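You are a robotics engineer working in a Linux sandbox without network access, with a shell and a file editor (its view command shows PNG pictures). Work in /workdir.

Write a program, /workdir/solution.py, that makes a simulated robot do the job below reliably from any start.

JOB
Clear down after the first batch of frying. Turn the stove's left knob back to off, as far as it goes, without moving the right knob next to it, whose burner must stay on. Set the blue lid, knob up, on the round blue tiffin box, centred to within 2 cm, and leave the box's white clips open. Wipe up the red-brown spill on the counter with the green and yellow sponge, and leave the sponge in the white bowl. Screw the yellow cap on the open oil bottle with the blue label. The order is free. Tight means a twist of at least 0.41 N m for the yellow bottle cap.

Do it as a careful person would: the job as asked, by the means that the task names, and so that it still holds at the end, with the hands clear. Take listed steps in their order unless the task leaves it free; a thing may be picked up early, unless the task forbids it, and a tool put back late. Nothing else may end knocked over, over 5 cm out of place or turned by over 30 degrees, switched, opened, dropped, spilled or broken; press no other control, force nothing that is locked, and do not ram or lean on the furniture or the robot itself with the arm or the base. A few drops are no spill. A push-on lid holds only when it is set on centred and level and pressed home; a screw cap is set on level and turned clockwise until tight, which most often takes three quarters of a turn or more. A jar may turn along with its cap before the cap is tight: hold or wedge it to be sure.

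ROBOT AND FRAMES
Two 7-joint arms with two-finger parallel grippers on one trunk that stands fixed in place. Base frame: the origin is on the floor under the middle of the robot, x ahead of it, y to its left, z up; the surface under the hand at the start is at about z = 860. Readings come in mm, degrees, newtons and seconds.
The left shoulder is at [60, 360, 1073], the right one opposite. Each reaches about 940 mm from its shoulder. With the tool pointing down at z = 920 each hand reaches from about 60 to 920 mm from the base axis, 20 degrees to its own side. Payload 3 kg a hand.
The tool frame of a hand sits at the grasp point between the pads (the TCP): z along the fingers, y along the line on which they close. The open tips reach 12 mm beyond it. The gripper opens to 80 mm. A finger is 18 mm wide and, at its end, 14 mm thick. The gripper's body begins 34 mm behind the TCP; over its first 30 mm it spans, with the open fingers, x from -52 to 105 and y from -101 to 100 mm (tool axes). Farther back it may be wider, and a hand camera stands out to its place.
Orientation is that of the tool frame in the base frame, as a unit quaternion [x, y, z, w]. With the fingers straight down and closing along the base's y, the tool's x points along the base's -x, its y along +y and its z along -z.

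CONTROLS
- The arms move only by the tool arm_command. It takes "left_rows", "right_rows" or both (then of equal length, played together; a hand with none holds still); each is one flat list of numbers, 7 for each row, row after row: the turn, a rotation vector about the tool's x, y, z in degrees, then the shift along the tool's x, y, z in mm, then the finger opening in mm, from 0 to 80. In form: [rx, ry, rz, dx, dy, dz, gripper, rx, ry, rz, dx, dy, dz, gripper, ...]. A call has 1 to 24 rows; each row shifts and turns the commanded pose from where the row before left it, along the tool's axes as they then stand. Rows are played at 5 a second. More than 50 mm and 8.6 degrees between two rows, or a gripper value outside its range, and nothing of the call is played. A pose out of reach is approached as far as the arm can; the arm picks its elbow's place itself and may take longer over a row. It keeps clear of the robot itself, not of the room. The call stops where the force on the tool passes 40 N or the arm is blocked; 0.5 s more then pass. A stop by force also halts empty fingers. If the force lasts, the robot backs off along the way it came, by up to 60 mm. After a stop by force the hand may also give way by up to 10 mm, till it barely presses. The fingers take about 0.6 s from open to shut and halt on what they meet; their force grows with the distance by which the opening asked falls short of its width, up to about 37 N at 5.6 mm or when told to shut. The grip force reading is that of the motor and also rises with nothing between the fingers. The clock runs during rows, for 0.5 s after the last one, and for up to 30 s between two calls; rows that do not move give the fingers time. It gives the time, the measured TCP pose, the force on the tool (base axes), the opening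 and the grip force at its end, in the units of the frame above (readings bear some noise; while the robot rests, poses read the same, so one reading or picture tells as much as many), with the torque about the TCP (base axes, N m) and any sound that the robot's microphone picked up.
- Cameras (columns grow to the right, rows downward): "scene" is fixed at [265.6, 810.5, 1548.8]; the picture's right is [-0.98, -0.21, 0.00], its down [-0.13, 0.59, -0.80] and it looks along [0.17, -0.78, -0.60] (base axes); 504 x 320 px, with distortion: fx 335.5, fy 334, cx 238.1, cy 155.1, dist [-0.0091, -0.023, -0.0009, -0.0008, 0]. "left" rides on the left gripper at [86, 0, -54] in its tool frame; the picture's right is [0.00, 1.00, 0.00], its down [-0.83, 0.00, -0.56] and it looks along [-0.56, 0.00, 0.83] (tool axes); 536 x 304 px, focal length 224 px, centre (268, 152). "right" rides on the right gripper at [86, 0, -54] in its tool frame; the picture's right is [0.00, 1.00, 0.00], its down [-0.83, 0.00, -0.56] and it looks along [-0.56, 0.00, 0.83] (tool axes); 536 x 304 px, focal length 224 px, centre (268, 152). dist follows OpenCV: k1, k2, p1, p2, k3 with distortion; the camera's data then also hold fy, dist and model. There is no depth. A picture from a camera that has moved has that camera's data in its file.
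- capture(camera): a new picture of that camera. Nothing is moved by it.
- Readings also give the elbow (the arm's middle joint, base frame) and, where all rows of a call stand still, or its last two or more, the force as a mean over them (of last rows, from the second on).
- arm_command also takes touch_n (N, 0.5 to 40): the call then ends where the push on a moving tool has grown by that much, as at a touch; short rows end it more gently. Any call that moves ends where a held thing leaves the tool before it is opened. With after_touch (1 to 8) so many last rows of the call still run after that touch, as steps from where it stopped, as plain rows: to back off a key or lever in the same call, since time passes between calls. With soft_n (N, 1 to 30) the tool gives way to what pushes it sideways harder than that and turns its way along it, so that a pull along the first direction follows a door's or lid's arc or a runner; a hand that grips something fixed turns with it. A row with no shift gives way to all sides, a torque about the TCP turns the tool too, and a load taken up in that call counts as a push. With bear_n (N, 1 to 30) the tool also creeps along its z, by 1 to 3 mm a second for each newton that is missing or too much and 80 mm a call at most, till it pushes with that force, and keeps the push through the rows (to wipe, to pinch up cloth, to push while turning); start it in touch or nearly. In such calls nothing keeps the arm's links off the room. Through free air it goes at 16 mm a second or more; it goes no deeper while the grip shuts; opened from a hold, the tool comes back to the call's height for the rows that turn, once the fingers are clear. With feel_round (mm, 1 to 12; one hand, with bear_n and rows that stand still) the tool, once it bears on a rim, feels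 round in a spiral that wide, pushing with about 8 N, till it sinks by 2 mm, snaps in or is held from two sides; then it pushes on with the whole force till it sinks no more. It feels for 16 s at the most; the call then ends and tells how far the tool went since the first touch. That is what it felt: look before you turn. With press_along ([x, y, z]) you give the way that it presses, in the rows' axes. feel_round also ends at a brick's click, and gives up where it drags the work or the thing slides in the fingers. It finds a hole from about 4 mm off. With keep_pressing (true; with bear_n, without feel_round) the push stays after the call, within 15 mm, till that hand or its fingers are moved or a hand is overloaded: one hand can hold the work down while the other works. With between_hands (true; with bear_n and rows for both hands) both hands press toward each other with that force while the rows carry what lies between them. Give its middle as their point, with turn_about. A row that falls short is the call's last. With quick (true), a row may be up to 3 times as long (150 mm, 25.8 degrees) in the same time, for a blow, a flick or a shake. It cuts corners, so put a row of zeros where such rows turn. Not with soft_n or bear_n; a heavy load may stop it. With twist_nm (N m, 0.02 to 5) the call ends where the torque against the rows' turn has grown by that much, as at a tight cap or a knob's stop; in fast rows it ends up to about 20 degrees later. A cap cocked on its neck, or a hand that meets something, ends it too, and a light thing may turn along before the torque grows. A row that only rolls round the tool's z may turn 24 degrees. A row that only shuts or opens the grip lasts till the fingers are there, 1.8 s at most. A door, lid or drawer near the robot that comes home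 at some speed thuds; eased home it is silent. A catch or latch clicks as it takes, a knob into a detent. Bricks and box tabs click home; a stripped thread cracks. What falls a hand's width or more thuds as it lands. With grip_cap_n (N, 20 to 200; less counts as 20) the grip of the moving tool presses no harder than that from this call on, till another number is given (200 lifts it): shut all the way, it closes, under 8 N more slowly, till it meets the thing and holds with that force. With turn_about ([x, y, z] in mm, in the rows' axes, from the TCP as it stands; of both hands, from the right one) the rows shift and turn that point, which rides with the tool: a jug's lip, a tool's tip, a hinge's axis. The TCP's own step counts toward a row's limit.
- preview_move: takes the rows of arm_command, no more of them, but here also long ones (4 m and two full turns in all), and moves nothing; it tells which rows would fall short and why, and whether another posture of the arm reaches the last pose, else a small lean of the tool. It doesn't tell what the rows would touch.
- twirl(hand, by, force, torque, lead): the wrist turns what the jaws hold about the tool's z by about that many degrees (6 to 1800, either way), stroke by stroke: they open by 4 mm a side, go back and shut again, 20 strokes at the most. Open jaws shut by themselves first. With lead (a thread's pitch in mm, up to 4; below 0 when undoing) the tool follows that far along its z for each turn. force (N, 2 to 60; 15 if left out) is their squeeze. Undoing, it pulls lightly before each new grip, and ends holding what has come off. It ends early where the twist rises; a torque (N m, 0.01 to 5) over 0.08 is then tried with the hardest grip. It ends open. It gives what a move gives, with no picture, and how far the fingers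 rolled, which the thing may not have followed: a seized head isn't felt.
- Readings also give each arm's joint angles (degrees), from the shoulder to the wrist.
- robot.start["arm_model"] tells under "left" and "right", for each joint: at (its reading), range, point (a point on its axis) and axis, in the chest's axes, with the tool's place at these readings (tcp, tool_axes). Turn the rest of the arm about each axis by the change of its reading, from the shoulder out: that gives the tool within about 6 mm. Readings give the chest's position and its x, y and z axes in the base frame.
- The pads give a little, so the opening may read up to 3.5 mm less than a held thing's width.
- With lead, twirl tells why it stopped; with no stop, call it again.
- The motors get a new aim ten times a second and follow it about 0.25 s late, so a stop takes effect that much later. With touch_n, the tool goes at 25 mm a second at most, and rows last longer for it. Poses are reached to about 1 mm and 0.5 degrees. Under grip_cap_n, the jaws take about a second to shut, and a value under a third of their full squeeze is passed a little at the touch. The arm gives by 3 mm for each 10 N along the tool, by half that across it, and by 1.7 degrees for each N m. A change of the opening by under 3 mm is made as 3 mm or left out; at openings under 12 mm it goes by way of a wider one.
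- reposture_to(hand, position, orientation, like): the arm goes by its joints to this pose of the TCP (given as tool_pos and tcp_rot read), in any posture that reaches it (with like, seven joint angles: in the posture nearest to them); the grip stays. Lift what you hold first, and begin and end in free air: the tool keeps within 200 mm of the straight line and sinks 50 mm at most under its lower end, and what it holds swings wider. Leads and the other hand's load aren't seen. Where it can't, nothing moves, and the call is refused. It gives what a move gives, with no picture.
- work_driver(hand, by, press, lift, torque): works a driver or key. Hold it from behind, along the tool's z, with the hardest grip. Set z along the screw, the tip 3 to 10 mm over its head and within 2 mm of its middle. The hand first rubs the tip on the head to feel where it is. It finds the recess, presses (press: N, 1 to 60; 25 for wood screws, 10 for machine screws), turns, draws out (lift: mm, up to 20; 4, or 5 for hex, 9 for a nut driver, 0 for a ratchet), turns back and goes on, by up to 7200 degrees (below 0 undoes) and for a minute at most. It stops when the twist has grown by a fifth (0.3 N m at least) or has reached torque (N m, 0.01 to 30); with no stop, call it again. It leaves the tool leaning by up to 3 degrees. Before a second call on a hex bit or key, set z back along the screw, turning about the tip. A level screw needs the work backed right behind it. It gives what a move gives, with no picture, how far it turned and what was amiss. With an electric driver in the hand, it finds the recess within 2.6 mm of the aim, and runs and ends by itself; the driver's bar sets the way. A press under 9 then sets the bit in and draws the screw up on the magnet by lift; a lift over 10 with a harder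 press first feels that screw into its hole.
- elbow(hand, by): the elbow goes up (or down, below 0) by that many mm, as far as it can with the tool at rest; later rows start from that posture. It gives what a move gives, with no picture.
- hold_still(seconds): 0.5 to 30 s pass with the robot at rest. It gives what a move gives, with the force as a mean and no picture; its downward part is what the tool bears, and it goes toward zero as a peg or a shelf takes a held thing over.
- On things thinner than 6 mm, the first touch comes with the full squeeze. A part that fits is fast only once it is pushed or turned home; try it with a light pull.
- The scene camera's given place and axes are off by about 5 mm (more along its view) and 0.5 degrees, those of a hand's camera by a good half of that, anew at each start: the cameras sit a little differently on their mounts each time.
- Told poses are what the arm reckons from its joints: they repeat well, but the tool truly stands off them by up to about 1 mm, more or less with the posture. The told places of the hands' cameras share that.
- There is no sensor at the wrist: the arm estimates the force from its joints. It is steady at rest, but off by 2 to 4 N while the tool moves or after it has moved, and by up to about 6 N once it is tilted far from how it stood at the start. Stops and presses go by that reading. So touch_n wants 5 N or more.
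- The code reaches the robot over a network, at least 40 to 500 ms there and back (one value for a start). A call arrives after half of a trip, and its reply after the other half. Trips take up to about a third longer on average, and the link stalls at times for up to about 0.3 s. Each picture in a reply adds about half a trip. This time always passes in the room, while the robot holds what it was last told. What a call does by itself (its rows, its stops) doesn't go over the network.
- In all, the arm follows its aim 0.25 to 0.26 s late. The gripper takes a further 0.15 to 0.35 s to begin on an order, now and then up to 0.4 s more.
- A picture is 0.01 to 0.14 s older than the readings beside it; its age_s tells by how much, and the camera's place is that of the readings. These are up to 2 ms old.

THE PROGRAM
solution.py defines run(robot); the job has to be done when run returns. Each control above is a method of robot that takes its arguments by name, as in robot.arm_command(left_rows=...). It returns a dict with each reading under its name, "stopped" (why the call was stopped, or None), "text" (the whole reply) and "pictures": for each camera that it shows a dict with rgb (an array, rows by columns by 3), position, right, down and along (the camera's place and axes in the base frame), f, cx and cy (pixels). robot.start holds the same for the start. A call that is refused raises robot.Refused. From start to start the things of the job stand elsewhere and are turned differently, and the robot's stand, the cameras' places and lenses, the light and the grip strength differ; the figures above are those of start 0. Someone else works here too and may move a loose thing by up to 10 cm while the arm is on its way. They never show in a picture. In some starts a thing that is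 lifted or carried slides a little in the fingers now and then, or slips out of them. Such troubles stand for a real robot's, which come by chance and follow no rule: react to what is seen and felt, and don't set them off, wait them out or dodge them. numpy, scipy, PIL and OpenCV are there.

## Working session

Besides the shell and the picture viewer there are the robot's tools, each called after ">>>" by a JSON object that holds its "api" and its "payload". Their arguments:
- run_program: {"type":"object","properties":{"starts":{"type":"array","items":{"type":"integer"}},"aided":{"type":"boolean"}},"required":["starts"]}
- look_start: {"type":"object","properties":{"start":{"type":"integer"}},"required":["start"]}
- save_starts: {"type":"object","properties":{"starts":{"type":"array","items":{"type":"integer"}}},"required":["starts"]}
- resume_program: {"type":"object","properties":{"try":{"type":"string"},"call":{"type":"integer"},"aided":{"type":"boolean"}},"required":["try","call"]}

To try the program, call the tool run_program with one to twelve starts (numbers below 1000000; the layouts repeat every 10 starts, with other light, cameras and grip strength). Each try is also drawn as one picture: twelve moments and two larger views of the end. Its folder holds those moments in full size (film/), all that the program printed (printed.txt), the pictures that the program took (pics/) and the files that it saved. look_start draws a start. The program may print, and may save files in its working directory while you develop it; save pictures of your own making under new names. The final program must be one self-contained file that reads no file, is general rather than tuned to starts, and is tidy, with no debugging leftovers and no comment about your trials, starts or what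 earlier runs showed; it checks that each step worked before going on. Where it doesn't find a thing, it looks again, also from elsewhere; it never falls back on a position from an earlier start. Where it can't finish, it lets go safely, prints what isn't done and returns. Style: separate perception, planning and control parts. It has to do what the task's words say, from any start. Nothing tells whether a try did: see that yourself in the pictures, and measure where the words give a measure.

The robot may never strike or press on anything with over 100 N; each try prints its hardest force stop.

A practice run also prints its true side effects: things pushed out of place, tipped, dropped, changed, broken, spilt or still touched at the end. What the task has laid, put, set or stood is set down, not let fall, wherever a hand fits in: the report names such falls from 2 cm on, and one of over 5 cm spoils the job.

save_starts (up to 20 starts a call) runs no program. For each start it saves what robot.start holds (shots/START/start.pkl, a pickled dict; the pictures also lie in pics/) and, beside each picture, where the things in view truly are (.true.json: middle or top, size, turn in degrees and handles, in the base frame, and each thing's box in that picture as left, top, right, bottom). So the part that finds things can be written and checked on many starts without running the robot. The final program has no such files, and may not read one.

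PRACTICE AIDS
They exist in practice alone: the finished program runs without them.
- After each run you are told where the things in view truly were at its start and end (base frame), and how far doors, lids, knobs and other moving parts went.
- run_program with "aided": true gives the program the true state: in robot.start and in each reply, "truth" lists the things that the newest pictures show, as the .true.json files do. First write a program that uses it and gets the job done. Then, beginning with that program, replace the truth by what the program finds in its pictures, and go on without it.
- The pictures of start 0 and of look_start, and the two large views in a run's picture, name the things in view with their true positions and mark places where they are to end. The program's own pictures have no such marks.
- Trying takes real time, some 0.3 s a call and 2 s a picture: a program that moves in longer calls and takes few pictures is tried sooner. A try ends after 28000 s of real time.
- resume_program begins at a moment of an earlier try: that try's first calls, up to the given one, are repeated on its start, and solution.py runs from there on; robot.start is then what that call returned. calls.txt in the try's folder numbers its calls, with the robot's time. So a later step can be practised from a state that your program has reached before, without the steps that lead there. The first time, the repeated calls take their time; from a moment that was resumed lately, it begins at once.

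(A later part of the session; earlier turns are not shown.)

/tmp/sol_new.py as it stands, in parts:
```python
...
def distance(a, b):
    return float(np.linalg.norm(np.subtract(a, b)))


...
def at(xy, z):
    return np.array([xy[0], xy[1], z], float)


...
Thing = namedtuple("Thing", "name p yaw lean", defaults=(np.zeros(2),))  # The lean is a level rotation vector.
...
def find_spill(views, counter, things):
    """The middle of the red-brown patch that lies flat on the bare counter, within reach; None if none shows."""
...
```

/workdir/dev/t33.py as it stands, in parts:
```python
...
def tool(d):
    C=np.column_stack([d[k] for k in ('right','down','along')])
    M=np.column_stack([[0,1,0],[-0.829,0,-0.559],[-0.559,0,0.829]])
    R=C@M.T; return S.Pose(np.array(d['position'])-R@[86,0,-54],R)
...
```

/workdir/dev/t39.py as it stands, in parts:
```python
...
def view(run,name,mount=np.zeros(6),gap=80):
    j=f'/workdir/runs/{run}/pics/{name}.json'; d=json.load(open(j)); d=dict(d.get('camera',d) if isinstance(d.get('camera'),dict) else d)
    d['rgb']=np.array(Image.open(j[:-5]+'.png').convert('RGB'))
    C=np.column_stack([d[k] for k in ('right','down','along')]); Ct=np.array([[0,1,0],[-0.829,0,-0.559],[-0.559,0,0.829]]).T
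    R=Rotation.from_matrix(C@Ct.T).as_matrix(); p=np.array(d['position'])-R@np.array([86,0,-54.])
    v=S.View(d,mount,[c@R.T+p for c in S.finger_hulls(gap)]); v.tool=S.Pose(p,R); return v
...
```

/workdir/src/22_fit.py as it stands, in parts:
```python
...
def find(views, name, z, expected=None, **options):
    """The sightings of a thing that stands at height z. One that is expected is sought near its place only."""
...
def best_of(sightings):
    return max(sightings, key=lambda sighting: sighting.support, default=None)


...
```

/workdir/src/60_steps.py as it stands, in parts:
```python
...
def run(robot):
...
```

View /workdir/dev/a.png

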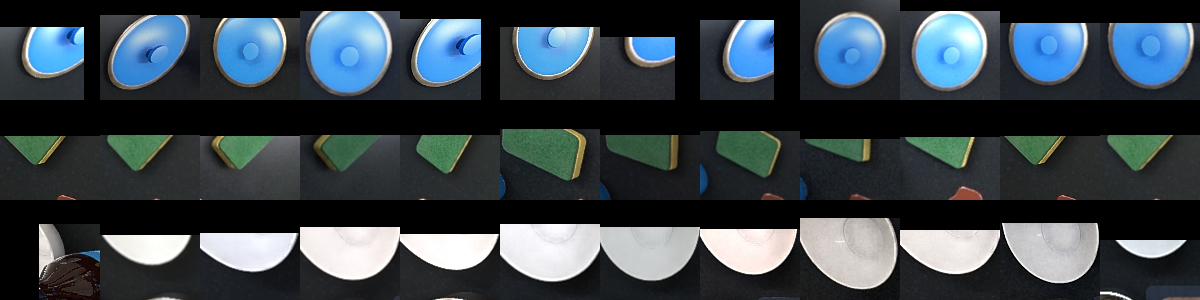

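```bash
cd /workdir && cat > dev/t46.py <<'P'
# detection in the first resting views under other exposure
import sys,glob,os,json,importlib,numpy as np
sys.path[:0]=['/workdir/dev','/tmp','/workdir']
import t39
from multiprocessing import Pool
S=importlib.import_module(sys.argv[1]); t39.S=S
def one(run):
    names=[os.path.basename(j)[:-5] for j in sorted(glob.glob(f'/workdir/runs/{run}/pics/*_[lr]*.json'))]
    allv=[t39.view(run,n) for n in names[2:34]]
    rest=lambda v: abs(v.tool.p[2]-1291)<4 and abs(abs(v.tool.p[1])-310)<4
    i=[i for i in range(len(allv)-1) if rest(allv[i]) and rest(allv[i+1])][0]
    vs=allv[i:i+2]; raw=[v.rgb.copy() for v in vs]; base=None; o=''
    for g in (1,0.6,1.25,1.5):
        for v,r in zip(vs,raw): v.rgb=np.clip(r*float(g),0,255).astype(np.uint8); v.masks={}
        th={n:b.thing for n in S.SHAPES if (b:=S.best_of(S.find(vs,n,860.)))}
        sp=S.find_spill(vs,860.,list(th.values()))
        if sp is not None: th['spill']=S.Thing('spill',S.at(sp,860),0)
        if base is None: base=th; o+=' miss:'+','.join(n for n in [*S.SHAPES,'spill'] if n not in th); continue
        bad=[n+('' if n not in th else '!') for n in base if n not in th or S.distance(th[n].p,base[n].p)>10]
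        if bad: o+=f' | x{g}: '+','.join(bad)
    return run[-3:]+' med %d'%np.median(raw[0].max(-1))+o
if __name__=='__main__':
    runs=[os.path.basename(r) for a in sys.argv[2:] for r in sorted(glob.glob(f'/workdir/runs/{a}*'))]
    for o in Pool(2).imap(one,runs): print(o)
P
export OMP_NUM_THREADS=1; time python dev/t46.py sol_new 056 065
```

```text
600 med 66 miss:
601 med 66 miss: | x0.6: lid!
602 med 68 miss:
603 med 62 miss:
604 med 61 miss:
605 med 66 miss: | x1.5: lid
606 med 61 miss: | x0.6: sponge!
607 med 56 miss:
608 med 72 miss:
609 med 65 miss:
610 med 62 miss:
611 med 65 miss:
800 med 67 miss:
801 med 64 miss:
802 med 78 miss:spill | x1.5: sponge!
803 med 65 miss:
804 med 61 miss:
805 med 60 miss:
806 med 69 miss:
807 med 67 miss:
808 med 70 miss:
809 med 63 miss:
810 med 66 miss:
811 med 83 miss: | x0.6: lid | x1.5: lid!
real	2m3.963s
user	3m59.810s
sys	0m3.627s
```

```bash
cd /workdir && cat src/*.py > solution.py && python dev/lint.py; wc -l solution.py; cp solution.py solution_066.py; rm -rf src_v066; cp -r src src_v066; ls; ls tries 2>/dev/null | tail -5
```

```text
attrs never read set()
1941 solution.py
dev
pics
runs
shots
solution.py
solution_047.py
solution_052.py
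solution_065.py
solution_066.py
src
src_v037
src_v047
src_v052
src_v065
src_v066
start0
```

```bash
cd /workdir && cat dev/t31.py; cat src/00_head.py src/50_job.py
```

```text
import sys,glob,json,numpy as np,cv2
from PIL import Image
sys.path.insert(0,'/workdir'); import solution_052 as S
runs=[r for a in sys.argv[1:] for r in sorted(glob.glob(f'/workdir/runs/{a}*'))]; tiles=[]
for r in runs:
    vs=[]
    for j in sorted(glob.glob(r+'/pics/*_left.json')):
        d=json.load(open(j)); d=d.get('camera',d) if isinstance(d.get('camera'),dict) else d
        vs.append((j,d))
    rest=[(j,d) for j,d in vs if abs(d['position'][2]-1360)<60 and abs(d['position'][1]-310)<25 and d['position'][0]<340]
    j,d=rest[-1]
    d=dict(d); d['rgb']=np.array(Image.open(j[:-5]+'.png').convert('RGB'))
    v=S.View(d,np.zeros(6))
    ch=S.Chart((220,-200),(700,340),2.1); px=v.project(ch.points(860.)).astype(np.float32)
    im=cv2.remap(v.rgb,px[...,0],px[...,1],cv2.INTER_LINEAR)[::-1,::-1]
    t=np.ascontiguousarray(np.clip(255*(im/255.)**0.7,0,255).astype(np.uint8)); cv2.putText(t,r[-3:],(4,16),0,0.6,(255,255,0),2); tiles.append(t)
while len(tiles)%6: tiles.append(tiles[0]*0)
Image.fromarray(np.vstack([np.hstack(tiles[i:i+6]) for i in range(0,len(tiles),6)])).save('/workdir/dev/a.png')
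"""Clear down after frying: stove knob off, spill wiped, cap screwed on, lid on the tiffin box.

Parts: geometry, perception (pictures -> places), planning (places -> poses that are clear),
control (poses -> robot calls) and the job itself. Units are mm, degrees and newtons.
"""
import contextlib
import copy
import itertools
import re
from collections import namedtuple

import cv2
import numpy as np
from scipy import ndimage
from scipy.optimize import least_squares
from scipy.spatial.distance import cdist
from scipy.spatial.transform import Rotation

# ======================================================================================
# The job: looking, fetching and setting down
# ======================================================================================

COUNTER_HEIGHT = 860.0
# Further places to look from: ahead, out to the arm's side, height over the counter, and yaw.
LOOKOUTS = [(330, 60, 340, 0), (580, 240, 340, 0), (330, 470, 340, 0), (520, 20, 340, 40), (420, 200, 340, -40)]


class Worker:
    def __init__(self, robot):
        link = Link(robot)
        self.arms = [Arm(link, hand) for hand in HANDS]
        self.arms[0].other, self.arms[1].other = self.arms[::-1]
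        self.scene = Scene(COUNTER_HEIGHT)
        self.planner = Planner(self.scene)

    def upper_first(self):
        return sorted(self.arms, key=lambda arm: -arm.pose.p[2])

    def rise(self, arm):
        if arm.way_out:
            pose, arm.way_out = arm.way_out, None
            arm.move(pose, step=15)
        if self.planner.overhead(arm.pose).p[2] > arm.pose.p[2] + 35:
            arm.move(self.planner.overhead(arm.aim))

    def go(self, arm, plan):
        """Brings the hand to the first pose of a plan."""
        if plan is None:
            raise Trouble(f"the {arm.hand} hand has no clear way there")
        pose, joints = plan.poses[0], plan.joints[0]
        if arm.load:
            arm.move(*self.planner.carry(arm, pose, joints))
        elif distance(arm.pose.p, pose.p) > 3 or np.abs(arm.joints - joints).max() > 4:
            self.rise(arm)
            arm.travel(pose, joints)

    def rest(self, arm):
        self.go(arm, self.planner.stand_by(arm) if arm.load else self.planner.lookout(arm))
        arm.park()

    def recognise(self, views, wanted=(), **options):
        """Notes the things that the views show. Gives the sightings of the wanted ones."""
        elsewhere = self.scene.done_with | {arm.load.name for arm in self.arms if arm.load}
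        sightings = {}
        for name in SHAPES:
            known = self.scene.things.get(name)
            if name in elsewhere or not (known or name in wanted):
                continue
            if known and known.lean.any():
                found = filter(None, (fit(view, known, **options) for view in views))
            else:
                found = [seen for z in self.scene.levels(name)
                         for seen in find(views, name, z, known and known._replace(p=at(known.p, z)), **options)]
            best = best_of(seen for seen in found if self.scene.allows(seen.thing))
            if not best:
                continue
            thing, moved = best.thing, not known or distance(best.thing.p, known.p) > 15
            if name in wanted:
                sightings[name] = best
            elif not moved or best.support <= 0.7:
                continue
            if name == "box":
                thing = thing._replace(yaw=clip_bearing(views, thing) if moved or len(views) > 1 else known.yaw)
            self.scene.note(thing)
        return sightings

    def look(self, arm, name):
        return self.recognise([arm.view()], [name], least_shown=0.3).get(name)

    def views_from(self, arm, plans):
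        """Takes a picture from the pose of each plan, and goes back to rest."""
        views = []
        for plan in plans:
            self.go(arm, plan)
            views.append(arm.view())
        self.rest(arm)
        return views

    def survey(self):
        """Looks over the whole counter from both resting places. Gives the views."""
        scene = self.scene
        for arm in self.upper_first():
            self.rest(arm)
        views = [arm.view() for arm in self.arms]
        self.recognise(views, SHAPES)
        things = list(scene.things.values())
        on_counter = WORKSPACE.xy[..., 0] > front_edge(views, scene.counter) + 20
        scene.bare_room = WORKSPACE.room(other_things(views, scene.counter, things) | ~on_counter)
        tall = other_things(views, scene.counter + CLUTTER_HEIGHT - 15, things, least_area=1500)
        scene.clutter_room = WORKSPACE.room(tall & on_counter)
        return views

    def search(self, detect, what):
        """Looks from place after place until detect finds what it is after in the views taken so far."""
        views = self.survey()
        for lookout, arm in itertools.product(LOOKOUTS, self.arms):
            found = detect(views)
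            if found is not None:
                return found
            plan = self.planner.lookout(arm, *lookout)
            if plan and not arm.load:
                views += self.views_from(arm, [plan])
        raise Trouble(f"the {what} is not to be seen")

    def locate(self, name, afresh=False):
        if afresh:
            self.scene.things.pop(name, None)
        if name not in self.scene.things:
            self.search(lambda views: self.recognise(views[-2:], [name]).get(name), name)
        return self.scene.things[name]

    def calibrate_cameras(self):
        """Each hand looks at a round thing from several sides, which tells how its camera sits on its mount."""
        self.survey()
        for arm in (arm for arm in self.arms if not arm.mount.any()):
            thing = min(map(self.locate, ("lid", "bowl")), key=lambda thing: distance(thing.p, arm.model.shoulder))
            sightings = [best_of(find([view], thing.name, thing.p[2], thing, any_height=True))
                         for view in self.views_from(arm, self.planner.views_round(arm, thing))]
            calibration = calibrate(list(filter(None, sightings)), self.scene.counter)
            if calibration is None:
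                raise Trouble(f"the views of the {thing.name} do not agree")
            arm.mount, self.scene.counter = calibration.mount, calibration.counter
        self.scene.things.clear()

    def approach(self, arm, name, plan_for):
        """Follows a plan for a thing up to its last pose but one, looking at each and planning anew if the thing
        has been moved. Gives the last pose, set right by the last look; None if there is no plan."""
        for _ in range(5):
            thing = self.locate(name)
            plan = plan_for(thing)
            if plan is None:
                return None
            self.go(arm, plan)
            there, shift = False, np.zeros(3)
            for index, pose in enumerate(plan.poses[:-1]):
                if index:
                    arm.settle(shifted(pose, shift), step=25)
                if index == 1:
                    arm.way_out = arm.aim
                view = arm.view()
                seen = self.recognise([view], [name], least_shown=0.3)
                now = self.scene.things[name]
                there, shift = bool(seen) or there and filling(view, now) > 0.6, now.p - thing.p
                if not is_alike(now, thing) or index and not there:
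                    break
            else:
                self.scene.tried.append(plan.poses[-1])
                return shifted(plan.poses[-1], shift)
            self.rise(arm)
            if not there:
                self.scene.tried.append(plan.poses[-1])
                self.locate(name, afresh=True)
        raise Trouble(f"the {name} could not be closed in on")

    def bring(self, arm, name, plan_for):
        """Carries the load over a thing, and after it if it has been moved. Gives the plan's last pose."""
        for _ in range(4):
            thing = self.locate(name)
            plan = plan_for(thing)
            self.go(arm, plan)
            self.recognise([arm.view(), arm.other.view()], [name], least_shown=0.3)
            if distance(self.scene.things[name].p, thing.p) < 10:
                return plan.poses[-1]
        raise Trouble(f"the {name} could not be closed in on")

    def take_hold(self, arm, name, **options):
        grip = GRIPS[name]
        arm.opening = grip.wide
        pose = self.approach(arm, name, lambda thing: self.planner.grasp(arm, thing, **options))
        if pose is None:
            raise Trouble(f"the {arm.hand} hand has no clear grasp on the {name}")
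        arm.settle(backed(pose, NEAR))
        if arm.touch(pose, 4.0, force=10) and distance(arm.pose.p, pose.p) > 5:
            raise Trouble(f"the fingers met something before they were round the {name}")
        arm.grip(grip.shut, grip.force)
        if not arm.holds(name):
            raise Trouble(f"the fingers closed without the {name}")
        self.scene.tried.clear()

    def pick(self, arm, name, upright):
        """Grasps a thing, lifts it a little and holds it level."""
        self.take_hold(arm, name, upright=upright)
        thing = self.scene.things.pop(name)
        load = held_as(thing, arm.pose)
        arm.load, arm.way_out = load._replace(offset=load.offset * (1, 0, 1)), None
        if not thing.lean.any() and (shift := self.planner.draw_out(arm)).any():
            arm.move(shifted(arm.aim, 3 * Z), shifted(arm.aim, 3 * Z + shift), step=6)
        arm.move(backed(arm.aim, LIFT), step=12)
        if thing.lean.any():
            clear = backed(arm.aim, HOVER - LIFT)
            arm.move(clear, Pose(at(clear.p, self.scene.counter + 180), tipping(thing).T @ clear.R))
        if upright and abs(arm.joints[2]) > 20:
            self.rise(arm)
            if elbow_up := self.planner.reach(arm, arm.aim):
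                arm.travel(arm.aim, elbow_up.joints[0])

    def fetch(self, arm, name, upright=True):
        """Gets a thing into this hand, by way of a better spot if it is out of reach or too close to another."""
        if arm.load and arm.load.name == name:
            return
        helper = arm.other if arm.other.load else self.planner.helper(arm, self.locate(name), upright)
        if helper:
            if not helper.load:
                self.rest(helper.other)
                self.pick(helper, name, upright=False)
            self.put_aside(helper, arm)
            self.rest(arm.other)
        self.pick(arm, name, upright)

    def check_load(self, arm):
        """Measures where the load sits in the fingers by now; tells whether it looks as it should."""
        pose, load = arm.pose, arm.load
        expected = Thing(load.name, pose.p + pose.R @ load.offset, 0.0)
        seen = fit(arm.view(of_load=True), expected, any_height=True, least_shown=0.3)
        if seen:
            load = held_as(seen.thing, pose)
            arm.load = load._replace(offset=load.offset * (1, 0, 1))
        return seen is not None

    def lower(self, arm, pose):
        """Lowers the load until it bears. Gives how far above the pose that was; None if it met nothing."""
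        arm.settle(shifted(pose, 22 * Z), step=15)
        return arm.pose.p[2] - pose.p[2] if arm.touch(shifted(pose, -10 * Z), 1.5) else None

    def let_go(self, arm):
        """Opens the fingers round the load, notes where it stands and backs out."""
        pose, load = arm.pose, arm.load
        self.scene.things[load.name] = Thing(load.name, pose.p + pose.R @ load.offset, bearing(pose.R[:, 0]))
        arm.release(min(GRIPS[load.name].wide, 72))
        arm.move(backed(arm.aim, BACK_OUT), step=15)

    def put_aside(self, arm, taker):
        plan = self.planner.put_aside(arm, taker)
        self.go(arm, plan)
        self.lower(arm, plan.poses[-1])
        name = arm.load.name
        self.let_go(arm)
        self.scene.things[name].p[2] = self.scene.counter

    def slide(self, name, to):
        """Moves a thing straight along the counter, hardly lifting it."""
        arm = self.planner.slider(self.arms, self.locate(name), to)
        if arm is None:
            raise Trouble(f"there is no clear way to slide the {name}")
        self.rest(arm.other)
        self.take_hold(arm, name, to=to)
        thing, start = self.scene.things[name], arm.aim
        arm.move(shifted(start, 6 * Z), step=2)
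        arm.touch(shifted(start, to - thing.p + 6 * Z), 5, force=15)
        shift = at(arm.aim.p - start.p, 0)
        arm.way_out = shifted(arm.way_out, shift)
        arm.move(shifted(start, shift), step=1.5)
        arm.ease_open(GRIPS[name].wide)
        self.scene.note(thing._replace(p=thing.p + shift))
        self.survey()
        if distance(self.scene.things[name].p, to) > 20:
            raise Trouble(f"the {name} did not get to where it was to be slid")

    def make_way(self, margin):
        """Slides aside a thing that leaves an action too little room, and remembers where it belongs."""
        moved = self.planner.way_made(self.arms, margin)
        if moved:
            if moved.name in ("box", "bottle"):
                self.scene.homes.setdefault(moved.name, self.scene.things[moved.name].p)
            self.slide(moved.name, moved.p)

    def make_safe(self):
        """After trouble: sets down what is held, lets go of the rest and brings both hands clear."""
        for arm in self.upper_first():
            with contextlib.suppress(Trouble):
                if not arm.load:
                    arm.release(80 if arm.gap > 50 else 60)
                    self.rest(arm)
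        for arm in self.arms:
            with contextlib.suppress(Trouble):
                if arm.load:
                    self.put_aside(arm, arm)
                self.rest(arm)
```

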